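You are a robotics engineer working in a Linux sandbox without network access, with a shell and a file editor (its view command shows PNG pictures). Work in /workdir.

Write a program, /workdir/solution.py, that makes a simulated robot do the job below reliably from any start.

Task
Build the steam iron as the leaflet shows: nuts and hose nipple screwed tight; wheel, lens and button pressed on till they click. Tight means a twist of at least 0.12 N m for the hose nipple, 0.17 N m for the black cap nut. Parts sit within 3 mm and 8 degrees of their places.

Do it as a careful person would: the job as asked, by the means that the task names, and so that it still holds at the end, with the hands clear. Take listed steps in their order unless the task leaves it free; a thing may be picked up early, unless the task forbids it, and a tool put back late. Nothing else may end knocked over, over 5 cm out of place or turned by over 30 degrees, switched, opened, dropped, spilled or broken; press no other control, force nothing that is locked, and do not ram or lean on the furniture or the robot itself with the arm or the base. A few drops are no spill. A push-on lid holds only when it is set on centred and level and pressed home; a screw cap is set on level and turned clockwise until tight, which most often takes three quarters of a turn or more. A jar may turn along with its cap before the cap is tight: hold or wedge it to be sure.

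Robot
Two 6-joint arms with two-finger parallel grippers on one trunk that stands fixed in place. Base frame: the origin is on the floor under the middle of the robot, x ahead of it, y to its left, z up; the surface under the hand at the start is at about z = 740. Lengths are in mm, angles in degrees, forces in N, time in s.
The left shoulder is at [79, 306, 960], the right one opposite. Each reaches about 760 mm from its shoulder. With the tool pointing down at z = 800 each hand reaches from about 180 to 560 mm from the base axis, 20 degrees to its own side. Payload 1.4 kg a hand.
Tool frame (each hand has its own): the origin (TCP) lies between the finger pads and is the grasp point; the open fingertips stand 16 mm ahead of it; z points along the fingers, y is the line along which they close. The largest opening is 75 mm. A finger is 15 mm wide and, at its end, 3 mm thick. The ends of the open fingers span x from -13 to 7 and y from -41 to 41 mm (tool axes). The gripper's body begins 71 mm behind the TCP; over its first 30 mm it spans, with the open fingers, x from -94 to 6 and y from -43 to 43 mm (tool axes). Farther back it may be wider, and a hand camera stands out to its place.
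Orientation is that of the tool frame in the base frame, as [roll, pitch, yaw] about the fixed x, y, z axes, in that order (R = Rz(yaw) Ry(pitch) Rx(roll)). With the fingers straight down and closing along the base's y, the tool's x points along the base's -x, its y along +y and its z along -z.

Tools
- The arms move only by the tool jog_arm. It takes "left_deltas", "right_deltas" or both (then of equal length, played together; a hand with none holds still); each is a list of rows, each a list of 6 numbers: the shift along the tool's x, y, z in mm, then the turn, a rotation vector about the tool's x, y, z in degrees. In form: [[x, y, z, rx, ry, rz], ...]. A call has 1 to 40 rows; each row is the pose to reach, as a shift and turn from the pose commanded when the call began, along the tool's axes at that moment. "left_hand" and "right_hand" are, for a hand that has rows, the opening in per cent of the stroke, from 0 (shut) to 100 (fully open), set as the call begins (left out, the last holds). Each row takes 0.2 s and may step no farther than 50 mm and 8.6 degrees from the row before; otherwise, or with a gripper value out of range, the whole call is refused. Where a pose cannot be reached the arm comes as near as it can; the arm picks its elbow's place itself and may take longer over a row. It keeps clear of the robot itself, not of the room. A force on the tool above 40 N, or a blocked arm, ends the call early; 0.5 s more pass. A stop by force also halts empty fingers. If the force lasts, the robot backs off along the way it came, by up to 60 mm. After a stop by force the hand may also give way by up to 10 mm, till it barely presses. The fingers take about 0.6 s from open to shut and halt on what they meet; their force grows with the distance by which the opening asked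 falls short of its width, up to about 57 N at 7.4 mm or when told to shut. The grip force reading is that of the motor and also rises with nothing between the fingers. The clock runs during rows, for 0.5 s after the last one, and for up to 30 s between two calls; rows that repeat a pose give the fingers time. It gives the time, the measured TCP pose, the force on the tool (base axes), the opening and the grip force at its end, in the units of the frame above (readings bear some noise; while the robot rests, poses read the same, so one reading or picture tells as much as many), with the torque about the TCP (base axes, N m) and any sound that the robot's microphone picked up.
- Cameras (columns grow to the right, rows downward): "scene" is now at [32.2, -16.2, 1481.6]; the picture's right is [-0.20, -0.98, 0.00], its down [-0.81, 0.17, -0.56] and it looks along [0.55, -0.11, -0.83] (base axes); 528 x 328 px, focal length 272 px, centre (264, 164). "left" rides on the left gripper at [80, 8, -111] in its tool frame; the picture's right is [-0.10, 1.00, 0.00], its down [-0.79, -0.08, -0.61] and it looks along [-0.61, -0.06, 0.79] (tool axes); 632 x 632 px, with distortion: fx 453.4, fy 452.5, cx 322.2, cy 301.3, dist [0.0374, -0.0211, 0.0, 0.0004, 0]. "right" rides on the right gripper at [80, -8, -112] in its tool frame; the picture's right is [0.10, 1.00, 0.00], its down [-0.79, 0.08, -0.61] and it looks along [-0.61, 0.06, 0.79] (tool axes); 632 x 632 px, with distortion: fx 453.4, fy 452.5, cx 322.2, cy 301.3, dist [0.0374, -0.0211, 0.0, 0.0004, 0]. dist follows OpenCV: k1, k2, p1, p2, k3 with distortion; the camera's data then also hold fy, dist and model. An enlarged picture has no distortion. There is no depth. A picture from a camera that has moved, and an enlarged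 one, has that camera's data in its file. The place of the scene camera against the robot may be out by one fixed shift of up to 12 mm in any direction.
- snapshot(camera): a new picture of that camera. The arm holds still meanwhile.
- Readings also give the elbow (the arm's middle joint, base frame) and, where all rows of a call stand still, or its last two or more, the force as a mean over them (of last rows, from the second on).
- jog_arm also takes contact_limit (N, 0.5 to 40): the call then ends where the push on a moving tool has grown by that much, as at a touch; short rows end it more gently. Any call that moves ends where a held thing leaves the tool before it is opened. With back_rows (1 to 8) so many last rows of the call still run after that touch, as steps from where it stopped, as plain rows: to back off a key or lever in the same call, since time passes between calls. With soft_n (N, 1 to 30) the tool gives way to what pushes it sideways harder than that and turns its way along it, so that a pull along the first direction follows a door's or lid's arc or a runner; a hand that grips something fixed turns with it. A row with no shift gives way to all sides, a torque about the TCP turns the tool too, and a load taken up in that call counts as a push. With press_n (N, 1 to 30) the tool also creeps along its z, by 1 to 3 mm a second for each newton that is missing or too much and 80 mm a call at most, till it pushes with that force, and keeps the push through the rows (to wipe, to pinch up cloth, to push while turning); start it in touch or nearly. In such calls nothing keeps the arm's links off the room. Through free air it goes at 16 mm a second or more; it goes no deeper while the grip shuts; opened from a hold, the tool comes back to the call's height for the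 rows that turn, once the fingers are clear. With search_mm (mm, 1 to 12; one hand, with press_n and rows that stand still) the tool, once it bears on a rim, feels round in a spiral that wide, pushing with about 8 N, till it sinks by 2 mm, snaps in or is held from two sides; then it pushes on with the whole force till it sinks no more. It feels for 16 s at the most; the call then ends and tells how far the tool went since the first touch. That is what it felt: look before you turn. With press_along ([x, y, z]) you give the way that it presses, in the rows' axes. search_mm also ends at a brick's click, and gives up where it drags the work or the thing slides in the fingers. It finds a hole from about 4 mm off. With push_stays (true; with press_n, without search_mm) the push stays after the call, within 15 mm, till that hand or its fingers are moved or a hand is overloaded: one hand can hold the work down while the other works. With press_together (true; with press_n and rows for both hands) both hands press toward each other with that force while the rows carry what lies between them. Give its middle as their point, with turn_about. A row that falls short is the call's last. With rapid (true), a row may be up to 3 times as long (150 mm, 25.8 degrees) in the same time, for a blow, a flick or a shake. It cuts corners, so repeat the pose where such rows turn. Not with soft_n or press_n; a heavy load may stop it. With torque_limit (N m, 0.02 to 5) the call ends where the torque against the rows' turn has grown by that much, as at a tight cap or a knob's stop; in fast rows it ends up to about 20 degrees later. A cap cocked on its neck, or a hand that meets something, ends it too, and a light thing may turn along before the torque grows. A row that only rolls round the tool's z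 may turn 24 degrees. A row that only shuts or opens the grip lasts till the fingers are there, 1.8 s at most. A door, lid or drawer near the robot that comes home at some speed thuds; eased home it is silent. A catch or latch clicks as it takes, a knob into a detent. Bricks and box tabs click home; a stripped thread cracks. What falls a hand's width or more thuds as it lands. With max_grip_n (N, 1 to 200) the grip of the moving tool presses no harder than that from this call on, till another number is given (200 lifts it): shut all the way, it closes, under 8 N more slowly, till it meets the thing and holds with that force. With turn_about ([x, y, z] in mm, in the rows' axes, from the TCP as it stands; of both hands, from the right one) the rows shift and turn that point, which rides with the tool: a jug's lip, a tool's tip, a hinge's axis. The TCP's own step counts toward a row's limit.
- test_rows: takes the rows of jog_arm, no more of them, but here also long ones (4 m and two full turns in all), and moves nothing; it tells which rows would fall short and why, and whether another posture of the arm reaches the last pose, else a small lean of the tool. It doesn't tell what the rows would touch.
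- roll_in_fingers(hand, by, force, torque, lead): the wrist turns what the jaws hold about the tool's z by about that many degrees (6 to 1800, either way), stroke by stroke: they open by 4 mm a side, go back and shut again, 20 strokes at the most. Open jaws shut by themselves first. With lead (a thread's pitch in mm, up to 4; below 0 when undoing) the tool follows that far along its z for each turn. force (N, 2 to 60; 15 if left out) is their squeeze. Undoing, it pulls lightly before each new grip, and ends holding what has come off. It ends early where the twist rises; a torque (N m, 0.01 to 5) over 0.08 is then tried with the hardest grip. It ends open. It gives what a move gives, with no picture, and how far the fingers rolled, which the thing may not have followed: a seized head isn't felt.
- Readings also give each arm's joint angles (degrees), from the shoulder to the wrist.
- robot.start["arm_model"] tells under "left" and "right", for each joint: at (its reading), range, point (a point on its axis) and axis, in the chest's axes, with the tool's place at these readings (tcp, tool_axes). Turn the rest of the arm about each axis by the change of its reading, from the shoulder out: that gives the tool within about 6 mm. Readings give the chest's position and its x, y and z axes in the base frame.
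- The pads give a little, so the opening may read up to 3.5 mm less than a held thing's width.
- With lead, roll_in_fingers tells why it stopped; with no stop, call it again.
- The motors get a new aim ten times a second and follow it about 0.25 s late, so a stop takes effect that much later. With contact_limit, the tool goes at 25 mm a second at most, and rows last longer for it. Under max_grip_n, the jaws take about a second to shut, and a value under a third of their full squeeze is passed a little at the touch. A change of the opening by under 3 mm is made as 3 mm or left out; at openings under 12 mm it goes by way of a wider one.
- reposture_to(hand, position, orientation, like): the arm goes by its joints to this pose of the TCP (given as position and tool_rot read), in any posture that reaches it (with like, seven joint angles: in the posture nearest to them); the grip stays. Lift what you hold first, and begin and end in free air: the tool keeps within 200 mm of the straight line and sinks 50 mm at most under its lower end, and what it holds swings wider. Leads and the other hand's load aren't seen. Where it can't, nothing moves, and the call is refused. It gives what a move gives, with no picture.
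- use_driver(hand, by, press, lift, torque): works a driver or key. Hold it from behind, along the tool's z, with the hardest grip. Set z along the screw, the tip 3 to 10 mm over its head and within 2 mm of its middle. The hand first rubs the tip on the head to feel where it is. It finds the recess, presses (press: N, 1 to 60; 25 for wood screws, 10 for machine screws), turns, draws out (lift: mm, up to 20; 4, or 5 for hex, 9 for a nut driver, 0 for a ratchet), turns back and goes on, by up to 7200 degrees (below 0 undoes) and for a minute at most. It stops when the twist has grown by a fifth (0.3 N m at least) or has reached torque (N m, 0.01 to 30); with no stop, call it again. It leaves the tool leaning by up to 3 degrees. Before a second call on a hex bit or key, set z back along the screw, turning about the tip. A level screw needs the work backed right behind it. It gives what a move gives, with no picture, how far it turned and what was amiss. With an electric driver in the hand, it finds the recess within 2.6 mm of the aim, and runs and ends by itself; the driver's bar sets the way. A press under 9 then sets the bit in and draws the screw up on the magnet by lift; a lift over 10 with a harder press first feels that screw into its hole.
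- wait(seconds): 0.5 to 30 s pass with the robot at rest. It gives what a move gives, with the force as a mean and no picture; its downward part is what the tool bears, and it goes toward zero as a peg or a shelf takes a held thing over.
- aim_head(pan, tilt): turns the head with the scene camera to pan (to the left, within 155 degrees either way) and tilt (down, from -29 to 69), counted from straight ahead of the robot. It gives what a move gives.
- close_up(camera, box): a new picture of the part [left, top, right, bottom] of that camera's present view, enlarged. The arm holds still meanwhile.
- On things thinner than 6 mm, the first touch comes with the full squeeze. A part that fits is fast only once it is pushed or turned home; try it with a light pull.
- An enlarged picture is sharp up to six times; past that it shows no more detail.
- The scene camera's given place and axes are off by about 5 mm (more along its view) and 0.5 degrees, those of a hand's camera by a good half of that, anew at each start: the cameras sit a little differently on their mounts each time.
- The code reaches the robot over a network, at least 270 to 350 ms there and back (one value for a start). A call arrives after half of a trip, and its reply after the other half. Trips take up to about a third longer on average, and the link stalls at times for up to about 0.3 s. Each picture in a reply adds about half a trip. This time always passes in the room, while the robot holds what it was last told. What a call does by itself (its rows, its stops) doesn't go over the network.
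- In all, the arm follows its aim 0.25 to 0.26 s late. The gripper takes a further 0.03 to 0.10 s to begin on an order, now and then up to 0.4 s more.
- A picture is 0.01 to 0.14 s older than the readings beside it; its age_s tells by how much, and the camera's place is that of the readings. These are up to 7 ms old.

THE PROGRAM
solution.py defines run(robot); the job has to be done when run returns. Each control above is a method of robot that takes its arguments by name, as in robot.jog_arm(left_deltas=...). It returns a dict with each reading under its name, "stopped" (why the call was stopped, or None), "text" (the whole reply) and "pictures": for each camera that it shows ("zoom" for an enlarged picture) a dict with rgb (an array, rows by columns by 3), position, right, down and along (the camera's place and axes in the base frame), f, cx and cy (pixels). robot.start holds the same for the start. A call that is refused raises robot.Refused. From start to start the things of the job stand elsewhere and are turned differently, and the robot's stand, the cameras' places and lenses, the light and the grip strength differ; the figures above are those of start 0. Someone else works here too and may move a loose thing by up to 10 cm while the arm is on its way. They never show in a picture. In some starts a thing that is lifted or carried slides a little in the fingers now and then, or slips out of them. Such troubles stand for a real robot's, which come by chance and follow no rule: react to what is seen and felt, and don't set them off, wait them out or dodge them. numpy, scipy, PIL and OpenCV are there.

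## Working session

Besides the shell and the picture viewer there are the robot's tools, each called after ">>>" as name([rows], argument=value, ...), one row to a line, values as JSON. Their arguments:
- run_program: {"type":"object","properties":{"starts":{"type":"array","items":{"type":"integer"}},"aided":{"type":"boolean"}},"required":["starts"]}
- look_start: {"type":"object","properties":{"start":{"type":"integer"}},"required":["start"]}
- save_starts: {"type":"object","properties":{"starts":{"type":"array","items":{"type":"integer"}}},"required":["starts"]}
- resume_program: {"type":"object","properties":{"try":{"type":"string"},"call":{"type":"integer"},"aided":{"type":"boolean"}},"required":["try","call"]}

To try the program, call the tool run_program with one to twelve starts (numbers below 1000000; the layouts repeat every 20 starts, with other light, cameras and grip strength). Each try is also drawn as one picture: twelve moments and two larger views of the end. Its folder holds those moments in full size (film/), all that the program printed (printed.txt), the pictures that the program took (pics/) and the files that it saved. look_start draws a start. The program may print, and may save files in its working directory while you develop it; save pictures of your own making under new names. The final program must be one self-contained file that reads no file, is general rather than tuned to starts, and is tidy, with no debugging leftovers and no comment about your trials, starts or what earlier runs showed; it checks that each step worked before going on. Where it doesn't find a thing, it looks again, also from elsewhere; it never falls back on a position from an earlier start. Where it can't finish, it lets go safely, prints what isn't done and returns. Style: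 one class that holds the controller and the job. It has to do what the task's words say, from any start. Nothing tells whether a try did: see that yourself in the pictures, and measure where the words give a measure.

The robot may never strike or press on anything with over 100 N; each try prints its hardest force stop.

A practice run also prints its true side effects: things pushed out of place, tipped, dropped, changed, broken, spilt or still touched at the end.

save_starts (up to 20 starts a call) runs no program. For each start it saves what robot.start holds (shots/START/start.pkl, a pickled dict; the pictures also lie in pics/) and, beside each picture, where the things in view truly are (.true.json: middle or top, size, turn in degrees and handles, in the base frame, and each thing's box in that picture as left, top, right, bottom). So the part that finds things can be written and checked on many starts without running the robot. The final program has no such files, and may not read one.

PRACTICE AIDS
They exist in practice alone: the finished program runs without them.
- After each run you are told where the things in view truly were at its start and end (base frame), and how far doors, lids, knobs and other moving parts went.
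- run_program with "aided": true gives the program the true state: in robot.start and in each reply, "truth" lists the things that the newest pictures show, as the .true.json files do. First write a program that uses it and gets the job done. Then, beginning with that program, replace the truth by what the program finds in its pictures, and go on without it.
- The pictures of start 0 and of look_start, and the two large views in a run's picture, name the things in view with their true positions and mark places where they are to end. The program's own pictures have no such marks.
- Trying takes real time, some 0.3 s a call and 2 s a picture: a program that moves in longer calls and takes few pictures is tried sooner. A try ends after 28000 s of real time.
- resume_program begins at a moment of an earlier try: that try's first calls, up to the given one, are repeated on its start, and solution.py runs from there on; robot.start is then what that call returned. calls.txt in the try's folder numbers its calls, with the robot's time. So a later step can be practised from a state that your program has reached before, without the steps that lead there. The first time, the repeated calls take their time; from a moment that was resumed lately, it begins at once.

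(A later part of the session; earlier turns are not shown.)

```bash
cd /workdir && cat src/h_robot.py | head -420
```

```text
# ----------------------------------------------------------------------------- the controller and the job

CLEAR = STUD_TOP + 20
# How far a part that would hide the iron is held to the side while the iron is sought.
ASIDE = {'cover': 95, 'handle': 45}
# Where a part is aimed, from its seat, in one trial after the other.
TRIALS = ((0, 0), (0, 0), (0, 0), (0.8, 0), (-0.4, 0.7), (-0.4, -0.7))
# For each joint: how far it trails its command, how far it hangs off it, and its play against the motor.
FRICTION = np.radians([[0.62, 0], [1.3, -0.22], [0.87, -0.19], [0.84, 0], [0.85, 0], [0.77, 0]])
PLAY = np.radians([0.18, 0.03, 0.03, 0.1, 0.11, 0.07])
# The readings' error: a pose that holds only nearby, offsets of the joints, and a shift of the whole arm.
NEARBY = spread(1.2, 1.2, 1.2, 0.35, 0.35, 0.35)
ERROR = block_diag(NEARBY, np.radians(1.6) ** 2 * np.eye(6), np.diag([100.0, 100.0, 9.0]))


class IronBuilder:
    def __init__(self, robot):
        self.robot, self.reading = robot, robot.start
        self.command = {hand: self.read(hand) for hand in SIDE}
        self.angles = {hand: joints(hand, self.read(hand)) for hand in SIDE}
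        self.error, self.error_doubt = {}, {}
        self.doubt_readings()
        self.friction = {hand: FRICTION.copy() for hand in SIDE}
        self.friction_doubt = {hand: np.tile(np.radians(0.18) ** 2 * np.eye(2), (6, 1, 1)) for hand in SIDE}
        self.frames, self.shapes, self.doubts = {}, {}, {}
        self.fixtures, self.edge, self.bare, self.overview = [], None, None, None
        self.parked, self.unladen, self.hold = set(), {}, None
        self.done, self.snapped = 0, False

    # ------------------------------------------------------------------------- the arms

    def call(self, tool, **arguments):
        reply = getattr(self.robot, tool)(**arguments)
        self.snapped |= re.search('heard:.*(snap|click)', reply['text']) is not None
        if 'left_position' in reply:
            self.reading = reply
            for hand in SIDE:
                motors = joints(hand, self.read(hand))
                self.angles[hand] = self.angles[hand].clip(motors - PLAY, motors + PLAY)
        return reply

    def read(self, hand):
        R = Rotation.from_euler('xyz', self.reading[hand + '_tool_rot'], degrees=True)
        return pose(self.reading[hand + '_position'], R.as_matrix())

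    def width(self, hand):
        return self.reading[hand + '_gripper_width']

    def doubt_readings(self):
        for hand in SIDE:
            self.error[hand], self.error_doubt[hand] = np.zeros(len(ERROR)), ERROR.copy()

    def tool(self, hand, error=None):
        """Where the tool truly is, as far as the readings' error is known."""
        error = self.error[hand] if error is None else error
        return pose(error[12:]) @ nudged(forward(hand, self.angles[hand] + error[6:12]), error[:6])

    def aim(self, hand, T):
        """What the joints read when the tool is truly at T."""
        error, T = self.error[hand], np.array(T)
        T[..., :3, 3] -= error[:3] + error[12:]
        T[..., :3, :3] = Rotation.from_rotvec(-error[3:6]).as_matrix() @ T[..., :3, :3]
        return joints(hand, T) - error[6:12]

    def effort(self, hand, T):
        return strain(self.aim(hand, T))

    def resync(self, hand):
        """Makes the command known again after a call that chose its own end."""
        T = forward(hand, (self.angles[hand] + self.friction[hand][:, 1]).clip(JOINT_LOW, JOINT_HIGH))
        self.command[hand] = self.read(hand)
        with contextlib.suppress(self.robot.Refused):
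            self.call('reposture_to', hand=hand, position=T[:3, 3].tolist(),
                      orientation=Rotation.from_matrix(T[:3, :3]).as_euler('xyz', degrees=True).tolist())
            self.command[hand] = T

    def jog(self, hand, poses, opening=None, **options):
        """Commands these poses, a row each, and gives the last reply."""
        rows, last = [], self.command[hand]
        for T in poses:
            change = gap(last, T)
            rows += [nudged(last, share * change) for share in np.linspace(0, 1, int(span(change) / 48) + 2)[1:]]
            last = T
        if opening is not None:
            options[hand + '_hand'] = float(np.clip(opening / 0.75, 0, 100))
        for first in range(0, len(rows), 40):
            twists = [pose_twist(inverse(self.command[hand]) @ T) for T in rows[first:first + 40]]
            options[hand + '_deltas'] = [np.r_[t[:3], np.degrees(t[3:])].round(3).tolist() for t in twists]
            reply = self.call('jog_arm', **options)
            self.command[hand] = rows[first + len(twists) - 1]
            if reply['stopped']:
                self.resync(hand)
                break
        self.parked.discard(hand)
        return reply

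    def drive(self, hand, goals, opening=None, learn=True, **options):
        """Takes the joints through their goals, leading each by its friction band."""
        band, hang = self.friction[hand].T
        start = self.angles[hand]
        reached, sense, commands = start, np.zeros(6), []
        for goal in goals:
            driven = np.abs(goal - reached) > np.where((goal - reached) * sense > 0, 0, np.radians(0.12))
            self.angles[hand] = np.where(driven & ((goal - reached) * sense < 0), reached, self.angles[hand])
            sense = np.where(driven, np.sign(goal - reached), sense)
            reached = np.where(driven, goal, reached)
            commands.append(forward(hand, reached + sense * band + hang))
        reply = self.jog(hand, commands + commands[-1:], opening, **options)
        if learn and not reply['stopped']:
            lag = joints(hand, self.command[hand]) - self.angles[hand]
            for k in np.flatnonzero(np.abs(reached - goals[max(len(goals) - 4, 0)] if len(goals) > 3 else reached - start) > np.radians(0.5)):
                sight, doubt = np.array([sense[k], 1.0]), self.friction_doubt[hand][k]
                variance = sight @ doubt @ sight + np.radians(0.2) ** 2
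                gain, bound = doubt @ sight / variance, 2 * np.sqrt(variance)
                self.friction[hand][k] += gain * np.clip(lag[k] - sight @ self.friction[hand][k], -bound, bound)
                doubt += np.diag(np.radians([0.02, 0.04]) ** 2) - np.outer(gain, sight @ doubt)
        return reply

    def follow(self, hand, *legs, speed=42.0, last=1.5, opening=None, **options):
        """Runs along legs of true poses and slows down between them."""
        goals = []
        for leg in legs:
            path = self.aim(hand, leg)
            goals += paced(hand, path.clip(JOINT_LOW - 0.03, JOINT_HIGH + 0.03), speed, last if leg is legs[-1] else 8.0)
        reply = self.drive(hand, goals, opening, **options)
        if reply['stopped']:
            raise RuntimeError('the %s arm was stopped: %s' % (hand, reply['stopped']))
        return reply

    def move(self, hand, goal, **options):
        return self.follow(hand, line(self.tool(hand), goal), **options)

    def miss(self, hand, goal, point, long=False, swinging=False):
        """The weighted error of a point that rides with the tool, and how the joints change it.

        With swinging, it is the error that is left once the shoulder has taken the point to the goal's height.
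        """
        J = slopes(lambda angles: forward(hand, angles) @ pose(point), self.angles[hand])
        if swinging:
            J[:2] -= np.outer(J[:2, 1] / J[2, 1], J[2])
        J *= np.array([1, 1, 0.15 if swinging else 0.45, 20, 20, 48 if long else 4])[:, None]
        return J @ (self.aim(hand, goal) - self.angles[hand]), J

    def settle(self, hand, goal, tolerance, *measure):
        """Corrects what friction left over, with those joints that do it best."""
        for _ in range(5):
            miss, J = self.miss(hand, goal, *measure)
            if np.linalg.norm(miss) < tolerance:
                return
            scatter = (J ** 2).sum(0) * np.radians([0.1, 0.18, 0.25, 0.18, 0.13, 0.14]) ** 2
            ways = []
            for chosen in map(np.array, list(itertools.product((False, True), repeat=6))[1:]):
                step = np.zeros(6)
                step[chosen] = np.linalg.lstsq(J[:, chosen], miss, rcond=None)[0]
                ways.append((((miss - J @ step) ** 2).sum() + 0.6 * scatter[chosen].sum() + 100 * step @ step, step))
            step = min(ways, key=lambda way: way[0])[1]
            run_up = np.sign(step) * np.maximum(np.abs(step), np.radians(0.55))
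            shares = (0.6, 0.3, 0) if np.allclose(run_up, step) else (1, 1, 0.6, 0.3, 0)
            self.drive(hand, [self.angles[hand] + step - share * run_up for share in shares])

    def carried(self, hand):
        return [name for name in self.shapes if self.frames[name][0] == hand]

    def aloft(self, hand, T, height, fits=lambda T: True):
        """T raised to a height, and drawn in as far as it takes for the arm to reach it and for it to fit."""
        T = lifted(T, max(height - T[2, 3], 0))
        inward = pose(-4 * unit((T[:3, 3] - arm_base(hand)) * [1, 1, 0]))
        for _ in range(60):
            if self.aim(hand, T)[2] > JOINT_LOW[2] and fits(T):
                break
            T = inward @ T
        return T

    def route(self, hand, goal):
        """The legs of a way up, over everything, past the leaflet and down to the goal."""
        bulk = np.vstack([gripper_shape(75)['skin']]
                         + [apply(self.frames[name][1], self.shapes[name]['skin']) for name in self.carried(hand)])
        tall = solid_world([body for body in self.fixtures if body[0] is LEAFLET] or [(ROBOT, np.eye(4))])['solids']
        start = self.tool(hand)
        height = TABLE + CLEAR - min((bulk @ T[2, :3]).min() for T in (start, goal))
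        up, down = ([self.aloft(hand, T, z) for z in np.linspace(T[2, 3], max(height, T[2, 3]), 20)] for T in (start, goal))
        over = [self.aloft(hand, forward(hand, q), height, lambda T: distance(tall, apply(T, bulk), 15) >= 15)
                for q in np.linspace(joints(hand, up[-1]), joints(hand, down[-1]), 40)]
        over = up[-1:] + over + down[-1:]
        return [leg for leg in (up, over, down[::-1]) if leg is over or span(gap(leg[0], leg[-1])) > 1]

    def travel(self, hand, goal, opening=None):
        for other in set(SIDE) - self.parked - {hand}:
            self.park(other)
        self.follow(hand, *self.route(hand, goal), opening=opening)
        self.error[hand][:6] = self.error_doubt[hand][:6] = self.error_doubt[hand][:, :6] = 0
        self.error_doubt[hand][:6, :6] = NEARBY

    def park(self, hand):
        """Takes an arm out of the other's way and out of the head camera's view."""
        self.follow(hand, *self.route(hand, tool_pose((130, 590 * SIDE[hand], 950), np.radians(70) * SIDE[hand])), last=8.0)
        self.parked.add(hand)

    def rise(self, hand, height):
        T = self.tool(hand)
        self.follow(hand, [self.aloft(hand, T, z) for z in np.linspace(T[2, 3], height, 20)], speed=25.0, last=5.0)

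    def push(self, hand, force, **options):
        """Pushes straight down for a moment."""
        self.call('jog_arm', press_n=force, press_along=(-self.read(hand)[2, :3]).tolist(), **options,
                  **{hand + '_deltas': [[0] * 6] * 10})
        self.resync(hand)

    def set_fingers(self, hand, opening):
        self.jog(hand, [self.command[hand]], opening)

    def open_fingers(self, hand, opening):
        """Stops pushing, and then opens."""
        self.friction[hand], self.friction_doubt[hand] = self.unladen.pop(hand, (self.friction[hand], self.friction_doubt[hand]))
        self.drive(hand, [self.angles[hand]])
        self.set_fingers(hand, opening)

    # ------------------------------------------------------------------------- the eyes

    def where(self, name):
        return world_pose(self.frames, name)

    def add(self, name, parent, T, doubt):
        self.frames[name], self.shapes[name], self.doubts[name] = (parent, T), SHAPES[kind_of(name)], doubt

    def forget(self, name):
        del self.frames[name], self.shapes[name], self.doubts[name]

    def loose(self):
        return [name for name in self.shapes if self.frames[name][0] is None and name != IRON]

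    def assembly(self):
        return [name for name in self.shapes if IRON in lineage(self.frames, name)]

    def world(self, without=()):
        """Everything that stands on the table, as one shape."""
        return solid_world(self.fixtures + [(shape, self.where(name)) for name, shape in self.shapes.items()
                                            if name not in without and self.frames[name][0] not in SIDE])

    def tray_under(self, point):
        for shape, T in self.fixtures:
            if shape is TRAY and (np.abs(apply(inverse(T), point)[:2]) < (160, 133)).all():
                return T
        return None

    def find_mount(self, hand):
        """Places a hand's camera on its tool by the fingers that it sees."""
        picture, camera = self.robot.start['pictures'][hand], hand + ' camera'
        frames = {hand: (None, np.eye(4)), camera: (hand, inverse(self.read(hand)) @ camera_pose(picture))}
        view = make_view(picture, camera)
        self.frames.update(fit(frames, {hand: finger_outline(self.width(hand))}, [(view, hand)],
                               {camera: spread(3, 3, 3, 0.3, 0.3, 0.3)}, [(view, [hand])])[0])

    def enlarge(self, camera, view, point, zoom):
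        """A close-up about a point, from the camera that took view."""
        size = np.array(view['image'].shape[1::-1])
        corner = (project(view, self.where(view['frame']), point)[0] - size / zoom / 2).clip(0, size - size / zoom)
        reply = self.call('close_up', camera=camera, box=np.r_[corner, corner + size / zoom].round(1).tolist())
        return make_view(reply['pictures']['zoom'], view['frame'])

    def in_view(self, view, name):
        uv, local = project(view, self.where(view['frame']), apply(self.where(name), self.shapes[name]['skin']))
        inside = (uv > 0).all(1) & (uv < view['image'].shape[1::-1]).all(1) & (local[:, 2] > 40) & (local[:, 2] < 1000)
        return inside.mean() > 0.1

    def error_slopes(self, hand):
        """How the tool moves, along its own axes, with each part of the readings' error."""
        back = self.tool(hand)[:3, :3].T
        return block_diag(back, back) @ slopes(lambda error: self.tool(hand, error), self.error[hand])

    def leeway(self, name):
        """How far a body may have been pushed, or have slid in the fingers."""
        parent, T = self.frames[name]
        if parent in SIDE:
            return carried_doubt(inverse(T), spread(3, 0.3, 3, 1, 6, 1))
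        yaw = 4 * (kind_of(name) in LONG)
        return spread(1, 1, 4, 1, 1, yaw / 4) if parent else spread(6, 6, 0, 0, 0, yaw)

    def drift(self, name):
        """How far a frame may get from where it was seen, by the next look."""
        if name == 'head':
            return spread(0.6, 0.6, 0.6, 0.05, 0.05, 0.05)
        long, parent = kind_of(name) in LONG, self.frames[name][0]
        if parent is None:
            return spread(0.6, 0.6, 0, 0, 0, 0.3 * long)
        return spread(0.2, 0.2, 0.05, 0.03, 0.03, 0.15 * long) if parent == IRON else spread(0.2, 0.2, 0.2, 0.15, 0.3, 0.15)

    def look(self, hand, wanted, spot=None, zoom=3.0):
        """Fits the hand and all that it sees to new pictures, and tells whether the wanted bodies were found.

        A spot is also seen enlarged, from the hand and from the head.
        """
        error, doubt, G = self.error[hand], self.error_doubt[hand], self.error_slopes(hand)
        doubt[:6, :6] += NEARBY / 12
        self.frames[hand], prior = (None, self.tool(hand)), G @ doubt @ G.T
        views = [make_view(self.call('snapshot', camera=hand)['pictures'][hand], hand + ' camera')]
        if spot is not None:
            views += [self.enlarge(hand, views[0], spot, zoom), self.enlarge('scene', self.overview, spot, 6)]
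        sights = [(view, name) for view in views for name in self.shapes if self.in_view(view, name)]
        searches = []
        for view in views:
            names = sorted((name for seen_in, name in sights if seen_in is view), key=lambda name: -len(self.shapes[name]['skin']))
            searches += [(view, [name for name in names if hand not in lineage(self.frames, name)])]
            searches += [(view, [name]) for name in names if view is views[0] and self.frames[name][0] != IRON]
        moving = {frame for view, name in sights for frame in lineage(self.frames, name) + [view['frame']]}
        shapes = {**self.shapes, hand: gripper_shape(round(self.width(hand)))}
        for shifted in ((), wanted):
            free = {name: self.doubts[name] + (self.leeway(name) if name in shifted else 0) for name in sorted(moving & set(self.doubts))}
            frames, support, doubts = fit(self.frames, shapes, sights, {hand: prior, **free}, searches)
            shares = [share_found(frames, sights, support, name) for name in wanted]
            self.note(hand, frames, shapes, sights, support, shares)  #dev
            if min(shares) > (0.45 if shifted else 0.55):
                self.frames, gain = frames, doubt @ G.T @ np.linalg.inv(prior)
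                doubt -= gain @ (prior - doubts.pop(hand)) @ gain.T
                for _ in range(3):
                    error += gain @ pose_twist(inverse(self.tool(hand)) @ frames[hand][1])
                self.doubts.update({name: left + self.drift(name) for name, left in doubts.items()})
                return True
        return False

    def find(self, hand, wanted, spot=None, zoom=3.0):
        if not self.look(hand, wanted, spot, zoom):
            raise RuntimeError('the %s is not seen where it was' % ' or the '.join(map(kind_of, wanted)))

    def table_pictures(self):
        """Enlarged head pictures that cover the table within the arms' reach."""
        for hand in sorted(set(SIDE) - self.parked):
            self.park(hand)
        self.call('aim_head', pan=0, tilt=58)
        picture = self.call('snapshot', camera='scene')['pictures']['scene']
        self.overview, size = make_view(picture, 'head'), np.array(picture['rgb'].shape[1::-1])
        self.frames['head'], self.doubts['head'] = (None, camera_pose(picture)), spread(7, 7, 7, 0.5, 0.5, 0.5)
        uv = project(self.overview, camera_pose(picture), spots((190, 850), (-680, 680), TRAY_FLOOR))[0]
        low, high, tile = uv.min(0).clip(0), uv.max(0).clip(None, size), size / 4
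        counts = np.ceil((high - low) / (tile - 3)).astype(int)
        corners = itertools.product(*(np.linspace(a, b, n) for a, b, n in zip(low, high - tile, counts)))
        return [self.call('close_up', camera='scene', box=np.r_[corner, corner + tile].round(1).tolist())['pictures']['zoom']
                for corner in corners]

    def survey(self):
        """Finds the table's edge, the trays, the leaflet, the iron and the parts that are still loose."""
        picture, camera = table_map(self.table_pictures())
        view = make_view(picture, 'map')
        colours = colour_maps(view['image'])
        bench = max(blobs(colours['ground'] > 0.5, 9, 0), key=cv2.contourArea)
        free = cv2.fillConvexPoly(np.zeros(view['image'].shape[:2], np.uint8), cv2.convexHull(bench), 1)
        self.edge, self.bare = near_edge(bench), cv2.blur(colours['table'] * free, (15, 15)) > 0.4
        self.fixtures = [(ROBOT, np.eye(4))] + [(TRAY, T) for T in find_trays(colours, camera[:3, 3])]
        paper = (np.maximum(colours['white'], colours['steel']) > 0.5) & (free > 0)
        for outline in sorted((b for b in blobs(paper, 15, 8000) if b[:, 1].min() < 100), key=len)[-1:]:
            self.fixtures.append((LEAFLET, near_edge(outline)))
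            cv2.fillPoly(free, [outline], 0)
        for name in self.loose():
            self.forget(name)
        fitted = {name: self.frames[name][1] for name in self.assembly() if name != IRON}
        looks_like = next((name for name in fitted if kind_of(name) == 'cover'), IRON)
        height = 0 if looks_like == IRON else fitted[looks_like][2, 3]
        guesses = likely_poses(view, camera, colours, kind_of(looks_like), TABLE + height, free > 0, 4)
        score, T = max((refined(view, camera, IRON, lifted(T, -height), score, fitted) for score, T in guesses),
                       key=lambda found: found[0], default=(0, None))
        self.log('survey iron', score)  #dev
        if score < 0.15:
            raise RuntimeError('the iron was not found')
        self.add(IRON, None, T, spread(3, 3, 0.1, 0.05, 0.05, 2))
        for name in self.assembly():
            cover_up(free, view, camera, self.where(name), self.shapes[name])
        for kind in SWATCHES:
            names = ['%s %d' % (kind, k) for k, step in enumerate(STEPS) if step[0] == kind]
            names = [name for name in names if name not in self.shapes]
            z = TRAY_FLOOR + RIB_HEIGHT * (kind == 'washer')
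            guesses = likely_poses(view, camera, colours, kind, z, free > 0, len(names) + 2) if names else []
            found = sorted((refined(view, camera, kind, T, score, {}) for score, T in guesses), key=lambda found: -found[0])
            self.log('survey', kind, [(round(float(score), 2), T[:2, 3].round().tolist()) for score, T in found]) if names else 0  #dev
            for name, (score, T) in zip(names, found):
                if score > 0.3:
                    cover_up(free, view, camera, T, SHAPES[kind])
                    self.add_loose(name, T, camera[:3, 3])

    def add_loose(self, name, T, eye):
        """Takes note of a part that was seen from eye as if it stood in a tray."""
        tray, on_rib = self.tray_under(T[:3, 3]), kind_of(name) == 'washer'
        if tray is None:
            T, on_rib = pose((T[:3, 3] - eye) * (TABLE - T[2, 3]) / (T[2, 3] - eye[2])) @ T, False
        if on_rib:
            self.fixtures.append((RIB, level(T[:3, 3], yaw_of(tray))))
        self.add(name, None, T, spread(3, 3, 4 if on_rib else 0.1, 0.05, 0.05, 2 * (kind_of(name) in LONG)))

    # ------------------------------------------------------------------------- choosing the way

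    def part_for(self, index):
        """The part for a step: the one that is under way, or else the nearest of its kind."""
        kind = STEPS[index][0]
        names = [name for name in self.shapes if kind_of(name) == kind]
        begun = [name for name in names if self.frames[name][0] in SIDE] + self.assembly()[index + 1:]
        loose = sorted((name for name in names if self.frames[name][0] is None), key=lambda name: self.where(name)[0, 3])
        if not begun + loose:
            raise RuntimeError('no %s was found' % kind)
        return (begun + loose)[0]

    def takings(self, name):
        """By hand, hold and spin: the cost of gripping a part where it stands."""
        grips, widths, costs, _ = holds(kind_of(name))
        tools, world = self.where(name) @ spins(kind_of(name)) @ grips[:, None], self.world()
        efforts = {hand: self.effort(hand, tools) + self.effort(hand, lifted(tools, 12)) for hand in SIDE}
        room = np.full(tools.shape[:2], np.inf)
        for k in zip(*np.nonzero(np.isfinite(np.minimum(*efforts.values())))):
            room[k] = costs[k[0]] + crowding(tools[k], opening_for(widths[k[0]], 5.5), world, TABLE)
        return {hand: room + efforts[hand] for hand in SIDE}

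    def puttings(self, index, irons):
        """By hand, pose of the iron, hold and spin: the cost of putting a step's part on."""
        tools, costs, _ = seatings(index)
        able = np.isfinite(costs)
        low = irons[:, None] @ tools[able]
        high = lifted(low, CLEAR - STEPS[index][1][2])
        body = (low[..., 0, :] @ np.c_[cuboid((-94, 108), (-40, 40), (-110,)), np.ones(4)].T).min(-1)
        result = {hand: np.full((len(irons), *costs.shape), np.inf) for hand in SIDE}
        for hand in SIDE:
```

```bash
cd /workdir && sed -n 420,810p src/h_robot.py
```

```text
        for hand in SIDE:
            result[hand][:, able] = np.where(body > 180, costs[able], np.inf) + self.effort(hand, low) + self.effort(hand, high)
        return result

    def choose_station(self):
        """The place of the iron at which the remaining steps are done with the least strain."""
        now, world = self.where(IRON), self.world(self.assembly())
        places = [self.edge @ level((x, y - self.edge[1, 3], 0), np.radians(yaw))
                  for x in range(55, 240, 20) for y in range(-240, 241, 20) for yaw in range(-180, 180, 15)]
        places = np.array([now] + [T for T in places if apply(inverse(self.edge) @ T, SHAPES[IRON]['skin'])[:, 0].min() > -8
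                                   and clearance(SHAPES[IRON], T, world, 15) >= 15])
        total = np.array([0] + [2 + 0.3 * abs(wrap(yaw_of(T) - yaw_of(now))) for T in places[1:]])
        for index in range(self.done, len(STEPS)):
            kind, putting = STEPS[index][0], self.puttings(index, places)
            ways = [8 + (holds(kind)[2] + putting[hand].min(2)).min(1) for hand in SIDE]
            for name in [name for name in self.loose() if kind_of(name) == kind][:1]:
                ways += [(taking.min(1) + putting[hand].min(2)).min(1) for hand, taking in self.takings(name).items()]
            total += np.min(ways, 0).clip(None, 60)
            if kind in TIGHT:
                total += 20 / (0.3 + np.max([(putting[hand][:, 0] < 4).sum(1) for hand in SIDE], 0))
        self.log('station cost', total[0], total.min())  #dev
        return places[total.argmin()]

    def choose_way(self, name):
        """The cost, hand, hold and spin for taking a part straight to its seat."""
        taking, putting = self.takings(name), self.puttings(self.done, self.where(IRON)[None])
        totals = {hand: taking[hand] + putting[hand][0].min(1)[:, None] for hand in SIDE}
        return min((total.min(), hand, *np.unravel_index(total.argmin(), total.shape)) for hand, total in totals.items())

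    def choose_stop(self, name, taking):
        """The cost, hand, hold and place for setting a part down on the bare table, on its way to its seat."""
        kind, shape, now = kind_of(name), self.shapes[name], self.where(name)
        grips, widths, costs, _ = holds(kind)
        world, putting = self.world([name]), self.puttings(self.done, self.where(IRON)[None])
        places = [level((x, y, TABLE), yaw) for x in range(240, 620, 30) for y in range(-630, 631, 30)
                  for yaw in np.radians(range(0, 360, 20) if kind in LONG else [0])]
        places = np.array([T for T in places if lies_on(self.bare, apply(T, shape['skin'][::5])) and clearance(shape, T, world, 22) >= 22])
        places = places.reshape(-1, 1, 4, 4) @ spins(kind)
        tools = places[:, None] @ grips[:, None]
        efforts = {hand: self.effort(hand, tools) + self.effort(hand, lifted(tools, 50)) for hand in SIDE}
        onward = np.min([(efforts[hand].min(2) + costs + putting[hand][0].min(1)).min(1) for hand in SIDE], 0)
        onward += np.linalg.norm(places[:, 0, :2, 3] - now[:2, 3], axis=1) / 300
        best = (np.inf,)
        for hand in SIDE:
            totals = onward[:, None, None] + taking[hand][:, None] + efforts[hand]
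            for place, hold, spin in zip(*np.unravel_index(np.argsort(totals, None)[:300], totals.shape)):
                if totals[place, hold, spin] < best[0]:
                    room = crowding(tools[place, hold, spin], opening_for(widths[hold], 5.5), world, TABLE)
                    best = min(best, (totals[place, hold, spin] + room, hand, hold, places[place, spin]), key=lambda way: way[0])
        return best

    # ------------------------------------------------------------------------- carrying

    def take(self, hand, name, hold, spin):
        """Grips a part that stands on the table or in a tray."""
        kind = kind_of(name)
        grip, width = holds(kind)[0][hold], holds(kind)[1][hold]
        self.frames[name] = (None, self.where(name) @ spins(kind)[spin])
        rise = self.shapes[name]['skin'][:, 2].max() + 22 - grip[2, 3]

        def above():
            T, G = self.where(name) @ grip, self.error_slopes(hand)[:3]
            return self.aloft(hand, T, T[2, 3] + rise + min(3 * np.sqrt(np.trace(G @ self.error_doubt[hand] @ G.T)), 60))

        self.travel(hand, above(), opening_for(width, 5.5))
        for _ in range(3):
            self.find(hand, [name], self.where(name)[:3, 3] if kind == 'washer' else None)
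            if span(gap(self.tool(hand), above())) < 16:
                break
            self.move(hand, above())
        floor = TABLE if self.tray_under(self.where(name)[:3, 3]) is None else TRAY_FLOOR
        goal = self.where(name) @ grip
        goal = lifted(goal, max(floor - 0.5 - apply(goal, gripper_shape(0)['skin'][:8])[:, 2].min(), 0))
        path = [self.aloft(hand, goal, z) for z in goal[2, 3] + np.linspace(rise, 0, 12)]
        self.move(hand, path[0], speed=14.0)
        self.settle(hand, path[0], 2.5, PAD)
        self.follow(hand, path, speed=14.0)
        self.settle(hand, goal, 1.4, PAD)
        if self.tool(hand)[2, 3] > goal[2, 3] + 4:
            raise RuntimeError('the fingers did not get down to the %s' % kind)
        self.set_fingers(hand, 0)
        if not max(width - 4, 1.5) < self.width(hand) < width + 2.5:
            raise RuntimeError('the %s was missed' % kind)
        self.hold, self.unladen[hand] = hold, (self.friction[hand].copy(), self.friction_doubt[hand].copy())
        self.friction_doubt[hand][1:5, 1, 1] += np.radians(0.7) ** 2 * (kind in LONG)
        slid = (inverse(self.where(name) @ grip) @ self.tool(hand))[:3, 3] * [1, 0, 1]
        self.add(name, hand, inverse(grip @ pose(slid)), carried_doubt(grip, spread(1.5, 0.3, 1.5, 0.8, 3, 0.8)))

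    def set_down(self, hand, name, place):
        """Lowers a held part to a place on the table, and lets go of it."""
        self.move(hand, self.aloft(hand, lifted(place, -2) @ inverse(self.frames[name][1]), 0), speed=6.0, learn=False)
        self.open_fingers(hand, opening_for(self.width(hand), 12 if name == IRON else 6))
        self.add(name, None, place, spread(6, 6, 0, 0, 0, 5 * (kind_of(name) in LONG)))
        self.rise(hand, self.tool(hand)[2, 3] + 25 + self.shapes[name]['skin'][:, 2].max() - holds(kind_of(name))[0][self.hold][2, 3] + 16)

    def stop_over(self, hand, name, place):
        """Carries a held part to a place on the table."""
        self.travel(hand, lifted(place, 35) @ inverse(self.frames[name][1]))
        self.look(hand, [name])
        self.settle(hand, lifted(place, 35) @ inverse(self.frames[name][1]), 4.0, PAD)
        self.set_down(hand, name, place)
        self.find(hand, [name])

    def fetch(self, name):
        """Takes a part up, by way of a stop on the table if that spares the arms much strain."""
        for stops in range(3):
            cost, hand, hold, spin = self.choose_way(name)
            self.log('way', name, cost, hand, hold, spin)  #dev
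            if cost > 9 and stops < 2:
                taking = self.takings(name)
                detour = self.choose_stop(name, {hand: taking[hand].min(1) for hand in SIDE})
                self.log('stop', *detour[:3], detour[-1][:2, 3] if len(detour) > 1 else '')  #dev
                if detour[0] + 4 < cost:
                    _, hand, hold, place = detour
                    self.take(hand, name, hold, taking[hand][hold].argmin())
                    self.stop_over(hand, name, place)
                    continue
            if np.isfinite(cost):
                return self.take(hand, name, hold, spin)
        raise RuntimeError('the %s cannot be brought to its seat' % kind_of(name))

    def shift_iron(self):
        """Takes the iron by a stud to where it is built best, in as many goes as the arms need."""
        goal, (grips, _, _, firm) = self.choose_station(), holds(IRON)
        for _ in range(5):
            now = self.where(IRON)
            if span(gap(now, goal)) < 18:
                return
            taking, world, ways = self.takings(IRON), self.world(self.assembly()), [(np.inf,)]
            swing = wrap(yaw_of(goal) - yaw_of(now))
            for share, turning in itertools.product((1, 0.75, 0.5, 0.3), (swing, swing - np.copysign(2 * np.pi, swing))):
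                path = np.array([level(now[:3, 3] + s * (goal - now)[:3, 3], yaw_of(now) + s * turning)
                                 for s in np.linspace(0, share, 25)])
                if clearance(SHAPES[IRON], path[-1], world, 8) < 8:
                    continue
                for lift, hand in itertools.product((3, 30, 75), SIDE):
                    if min(clearance(SHAPES[IRON], lifted(T, max(lift - 15, 0)), world, 8) for T in path[2:]) >= 8:
                        costs = taking[hand][:, 0] + self.effort(hand, lifted(path, lift)[:, None] @ grips).max(0)
                        costs[(firm & (self.done < 7)) != (lift > 3)] = np.inf
                        ways.append((costs.min() + 14 * (1 - share) + abs(turning) + lift / 25, hand, costs.argmin(), lift, path))
            way = min(ways, key=lambda way: way[0])
            self.log('shift', *way[:4])  #dev
            if not np.isfinite(way[0]):
                return
            _, hand, hold, lift, path = way
            self.take(hand, IRON, hold, 0)
            tools = lifted(path @ grips[hold], lift)
            self.move(hand, tools[0], speed=14.0)
            self.settle(hand, tools[0], 4.0, PAD)
            self.follow(hand, tools, speed=25.0 if lift > 3 else 10.0)
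            self.set_down(hand, IRON, path[-1])
            if not self.look(hand, [IRON]):
                self.survey()

    # ------------------------------------------------------------------------- putting together

    def seat(self):
        """This step's seat on the iron, shifted with the part that guides it."""
        kind, seat, entry, _ = STEPS[self.done]
        for name in self.assembly():
            if kind_of(name) == GUIDES.get(kind):
                T = self.frames[name][1]
                return np.r_[apply(T, (*seat[:2], entry - T[2, 3]))[:2], seat[2]]
        return np.array(seat, float)

    def height(self, name):
        """How high the foot of a part is above this step's seat; of a long one, at its higher end."""
        ends = spots((-STUD_X, STUD_X) if kind_of(name) in LONG else (0,), (0,), 0)
        parent, T = self.frames[name]
        if parent in SIDE:
            T = inverse(self.where(IRON)) @ self.tool(parent) @ T
        return apply(T, ends)[:, 2].max() - STEPS[self.done][1][2]

    def mount(self, hand, name):
        """Brings a held part over its seat, lines it up by sight and puts it on."""
        kind, seat, entry, ending = STEPS[self.done]
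        costs = self.puttings(self.done, self.where(IRON)[None])[hand][0, self.hold]
        spin, long, way_in = costs.argmin(), kind in LONG, entry - seat[2]
        if not np.isfinite(costs[spin]):
            raise RuntimeError('the seat of the %s is out of reach' % kind)

        def at(height, shift=(0, 0)):
            return self.where(IRON) @ pose(self.seat() + (*shift, height)) @ spins(kind)[spin] @ inverse(self.frames[name][1])

        def mouth():
            return apply(self.frames[name][1], (0, 0, STUD_TOP - entry if kind == 'cover' else 0))

        def watch():
            self.find(hand, [name] if kind in ASIDE else [IRON, name], apply(self.tool(hand), mouth()), 1.8 if long else 3.0)

        def gone_in():
            watch()
            self.log('entered', kind, way_in - self.height(name), gap(at(depth), self.tool(hand)))  #dev
            return way_in - self.height(name) > (4.5 if ending == 'slide' else 2.5)

        top, aside = CLEAR - seat[2], ASIDE.get(kind, 0)
        self.travel(hand, min(at(top, (0, aside)), at(top, (0, -aside)), key=lambda T: self.effort(hand, T)))
        self.find(hand, [IRON, name])
        self.move(hand, at(top), speed=25.0)
        if top > way_in + 30:
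            self.settle(hand, at(top), 2.5, mouth(), long)
        depth, self.snapped = max(way_in - 12, -2), False
        for attempt, shift in enumerate(TRIALS):
            self.move(hand, swung(hand, at(way_in, shift), 6), speed=14.0)
            for tolerance in (1.2, 0.55, 0.55, 0.7, 0.9)[attempt > 0:]:
                self.settle(hand, swung(hand, at(way_in, shift), 6), tolerance, mouth(), long, True)
                watch()
                miss = np.linalg.norm(self.miss(hand, swung(hand, at(way_in, shift), 6), mouth(), long, True)[0])
                self.log('hover', kind, miss)  #dev
                if miss < min(tolerance + 0.25, 0.8):
                    break
            start = self.tool(hand)
            arc = [swung(hand, start, rise) for rise in np.linspace(0, at(way_in - 2)[2, 3] - start[2, 3], 4)]
            self.follow(hand, arc + line(arc[-1], at(depth)), speed=3.0, learn=False)
            if gone_in():
                break
            if attempt % 3 == 2:
                self.push(hand, 8, search_mm=4)
                self.move(hand, at(depth), speed=3.0, learn=False)
                if gone_in():
                    break
        else:
            raise RuntimeError('the %s did not go on' % kind)
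        if ending == 'slide':
            drop = seatings(self.done)[2][self.hold, spin]
            self.move(hand, at(drop - 1), speed=5.0, learn=False, contact_limit=22)
            if self.height(name) > drop + 6:
                raise RuntimeError('the %s did not slide down' % kind)
        elif ending != 'lay' and not self.snapped:
            self.push(hand, {'snap': 24, 'push': 14, 'screw': 4}[ending])
        self.log('seated', kind, self.height(name), self.snapped)  #dev
        place = pose(self.seat() + UP * (ending == 'screw') * self.height(name)) @ spins(kind)[spin]
        self.forget(name)
        self.add(name, IRON, place, spread(0.5, 0.5, 1.2, 0.2, 0.2, 0.6 * long))
        self.open_fingers(hand, opening_for(self.width(hand) + 1, 3.5))

    def upright_tools(self, hand, name, point, width):
        """The longest clockwise sweep of upright tool poses about a point of a part on the iron."""
        centre, world = apply(self.where(name), point), self.world([name])
        tools = np.array([tool_pose(centre, yaw) for yaw in bearing(hand, centre) + np.radians(np.arange(120, -121, -6))])
        return tools[longest_run([effort < 2.5 and effort + crowding(T, width, world, TABLE) < 3
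                                  for T, effort in zip(tools, self.effort(hand, tools))])]

    def come_to(self, name, point, width):
        """Brings the fingers of the hand that can turn most about a point of a part there, and gives that hand."""
        hand = max(SIDE, key=lambda hand: len(self.upright_tools(hand, name, point, width)) * (1 if hand in self.parked else 1.4))
        tools = self.upright_tools(hand, name, point, width)
        if not len(tools):
            raise RuntimeError('the %s cannot be reached on the iron' % kind_of(name))
        if np.linalg.norm(gap(self.tool(hand), tools[0])[:3]) > 6:
            self.travel(hand, self.aloft(hand, tools[len(tools) // 2], TABLE + CLEAR + 25), width)
            for rise in (25, 0):
                self.find(hand, [IRON])
                tools = self.upright_tools(hand, name, point, width)
                goal = self.aloft(hand, tools[len(tools) // 2], tools[0, 2, 3] + rise)
                self.move(hand, goal, speed=14.0)
                self.settle(hand, goal, 1.2, PAD)
        return hand

    def tighten(self, name):
        """Turns a part clockwise, stroke by stroke, till it has resisted twice with more than the twist that is asked."""
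        kind = kind_of(name)
        point, width = holds(kind)[0][0][:3, 3], opening_for(holds(kind)[1][0], 4)
        hand, stalls, turned = self.come_to(name, point, width), 0, 0.0
        while turned < 16 * np.pi:
            tools = self.upright_tools(hand, name, point, width)
            if len(tools) < 3:
                raise RuntimeError('there is no room to turn the %s' % kind)
            here = np.argmin([span(gap(self.tool(hand), T)) for T in tools])
            self.drive(hand, [self.angles[hand]] * 4 + paced(hand, self.aim(hand, [self.tool(hand), *tools[here::-1]]), 46.0, 3.0), width)
            self.doubts[IRON] = self.doubts[IRON] + spread(1, 1, 0, 0, 0, 1)
            self.doubts[name] = self.doubts[name] + spread(0, 0, 0.6, 0, 0, 0)
            self.find(hand, [IRON, name], self.where(name)[:3, 3] if stalls else None)
            if stalls >= 2 and self.height(name) < 1.8:
                return hand
            tools = self.upright_tools(hand, name, point, width)
            self.settle(hand, tools[0], 1.2, PAD)
            reply = self.drive(hand, [self.angles[hand]] * 4 + list(self.aim(hand, lifted(tools, -3))), 0, learn=False,
                               torque_limit=TIGHT[kind] + 0.04)
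            self.log('stroke', kind, 6 * len(tools), 'h', self.height(name), 'short', np.degrees(gap(tools[-1], self.tool(hand))[5]), 'torque', reply[hand + '_ft_torque'][2], 'w', self.width(hand), bool(reply['stopped']))  #dev
            if reply['stopped'] and 'torque' not in reply['stopped']:
                raise RuntimeError('the %s arm was stopped: %s' % (hand, reply['stopped']))
            stalls += bool(reply['stopped']) and self.height(name) < 2.2
            turned += np.radians(6 * len(tools))
        raise RuntimeError('the %s did not get tight' % kind)

    def tamp(self, name):
        """Presses on a part with the tips of the shut fingers."""
        point = (24 * (kind_of(name) in LONG), 0, self.shapes[name]['skin'][:, 2].max() + 20)
        hand = self.come_to(name, point, 0)
        self.push(hand, 30 if STEPS[self.done][3] == 'snap' else 15)
        return hand

    def inspect(self, hand, name):
        """Draws back and looks at a part on its seat, from a second place if need be."""
        self.rise(hand, TABLE + CLEAR + 20)
        T = self.tool(hand)
        for back in (0, 50):
            if back:
                self.move(hand, self.aloft(hand, pose(-back * unit(T[:3, 0] * [1, 1, 0])) @ T, T[2, 3] + 20))
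            self.doubts[name] = self.doubts[name] + spread(0, 0, 1, 0, 0, 0)
            if self.look(hand, [IRON, name], self.where(name)[:3, 3], 1.8 if kind_of(name) in LONG else 3.0):
                self.log('check', name, self.height(name), self.frames[name][1][:2, 3] - STEPS[self.done][1][:2], self.snapped)  #dev
                return
        if self.look(hand, [IRON]):
            self.forget(name)
        raise RuntimeError('the %s is not seen on its seat' % kind_of(name))

    def do_step(self):
        """Does what is still to be done for the present step, and checks it."""
        kind, _, _, ending = STEPS[self.done]
        if self.done == 0 and not any(map(self.carried, SIDE)) or not self.seat_in_reach():
            self.shift_iron()
        name = self.part_for(self.done)
        if self.frames[name][0] is None:
            self.fetch(name)
        hand = self.frames[name][0]
        if hand in SIDE:
            self.mount(hand, name)
        elif ending != 'screw':
            hand = self.tamp(name)
        if ending == 'screw':
            hand = self.tighten(name)
        for remedy in (None, self.tamp, self.tamp):
            hand = remedy(name) if remedy else hand
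            self.inspect(hand, name)
            if self.snapped if ending == 'snap' else self.height(name) < 2:
                return
        raise RuntimeError('the %s is not home' % kind)

    def seat_in_reach(self):
        putting = self.puttings(self.done, self.where(IRON)[None])
        return any(map(self.carried, SIDE)) or np.isfinite(list(putting.values())).any()

    # ------------------------------------------------------------------------- the job

    def free_hands(self):
        """Opens the hands that hold no loose part, and sets the iron down if it is held."""
        for hand in SIDE:
            for name in self.carried(hand):
                self.frames[hand] = (None, self.tool(hand))
                if name == IRON:
                    self.set_down(hand, IRON, level([*self.where(IRON)[:2, 3], TABLE], yaw_of(self.where(IRON))))
                elif self.width(hand) < 2:
                    self.forget(name)
            if hand not in self.parked and not self.carried(hand):
                self.open_fingers(hand, opening_for(self.width(hand), 4))

    def put_aside(self):
        """Sets what is held down on the table."""
        for hand in SIDE:
            for name in self.carried(hand):
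                taking = {other: np.full(len(holds(kind_of(name))[0]), np.inf) for other in SIDE}
                taking[hand][self.hold] = 0
                way = self.choose_stop(name, taking)
                if np.isfinite(way[0]):
                    self.stop_over(hand, name, way[-1])

    def build(self):
        """Goes through the steps; after a setback it takes stock anew and tries again."""
        setbacks = 0
        self.prepare()
        while self.done < len(STEPS) and setbacks < 7:
            try:
                if setbacks or IRON not in self.shapes:
                    self.free_hands()
                    if setbacks in (3, 5):
                        self.doubt_readings()
                    self.survey()
                    if setbacks and setbacks % 2 == 0:
                        self.put_aside()
                self.begin()  #dev
                self.do_step()
                self.done, setbacks = self.done + 1, 0
            except (RuntimeError, self.robot.Refused) as trouble:
                print('Setback:', trouble)
                self.log('SETBACK', self.done, trouble)  #dev
                setbacks += 1
        for action in (self.free_hands, self.put_aside, *(functools.partial(self.park, hand) for hand in sorted(set(SIDE) - self.parked))):
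            with contextlib.suppress(RuntimeError, self.robot.Refused):
                action()
        left = [step[0] for step in STEPS[self.done:]]
        print('Not done: ' + ', '.join(left) if left else 'The iron is built.')

    def prepare(self):
        for hand in SIDE:
            self.find_mount(hand)


def run(robot):
    IronBuilder(robot).build()
```

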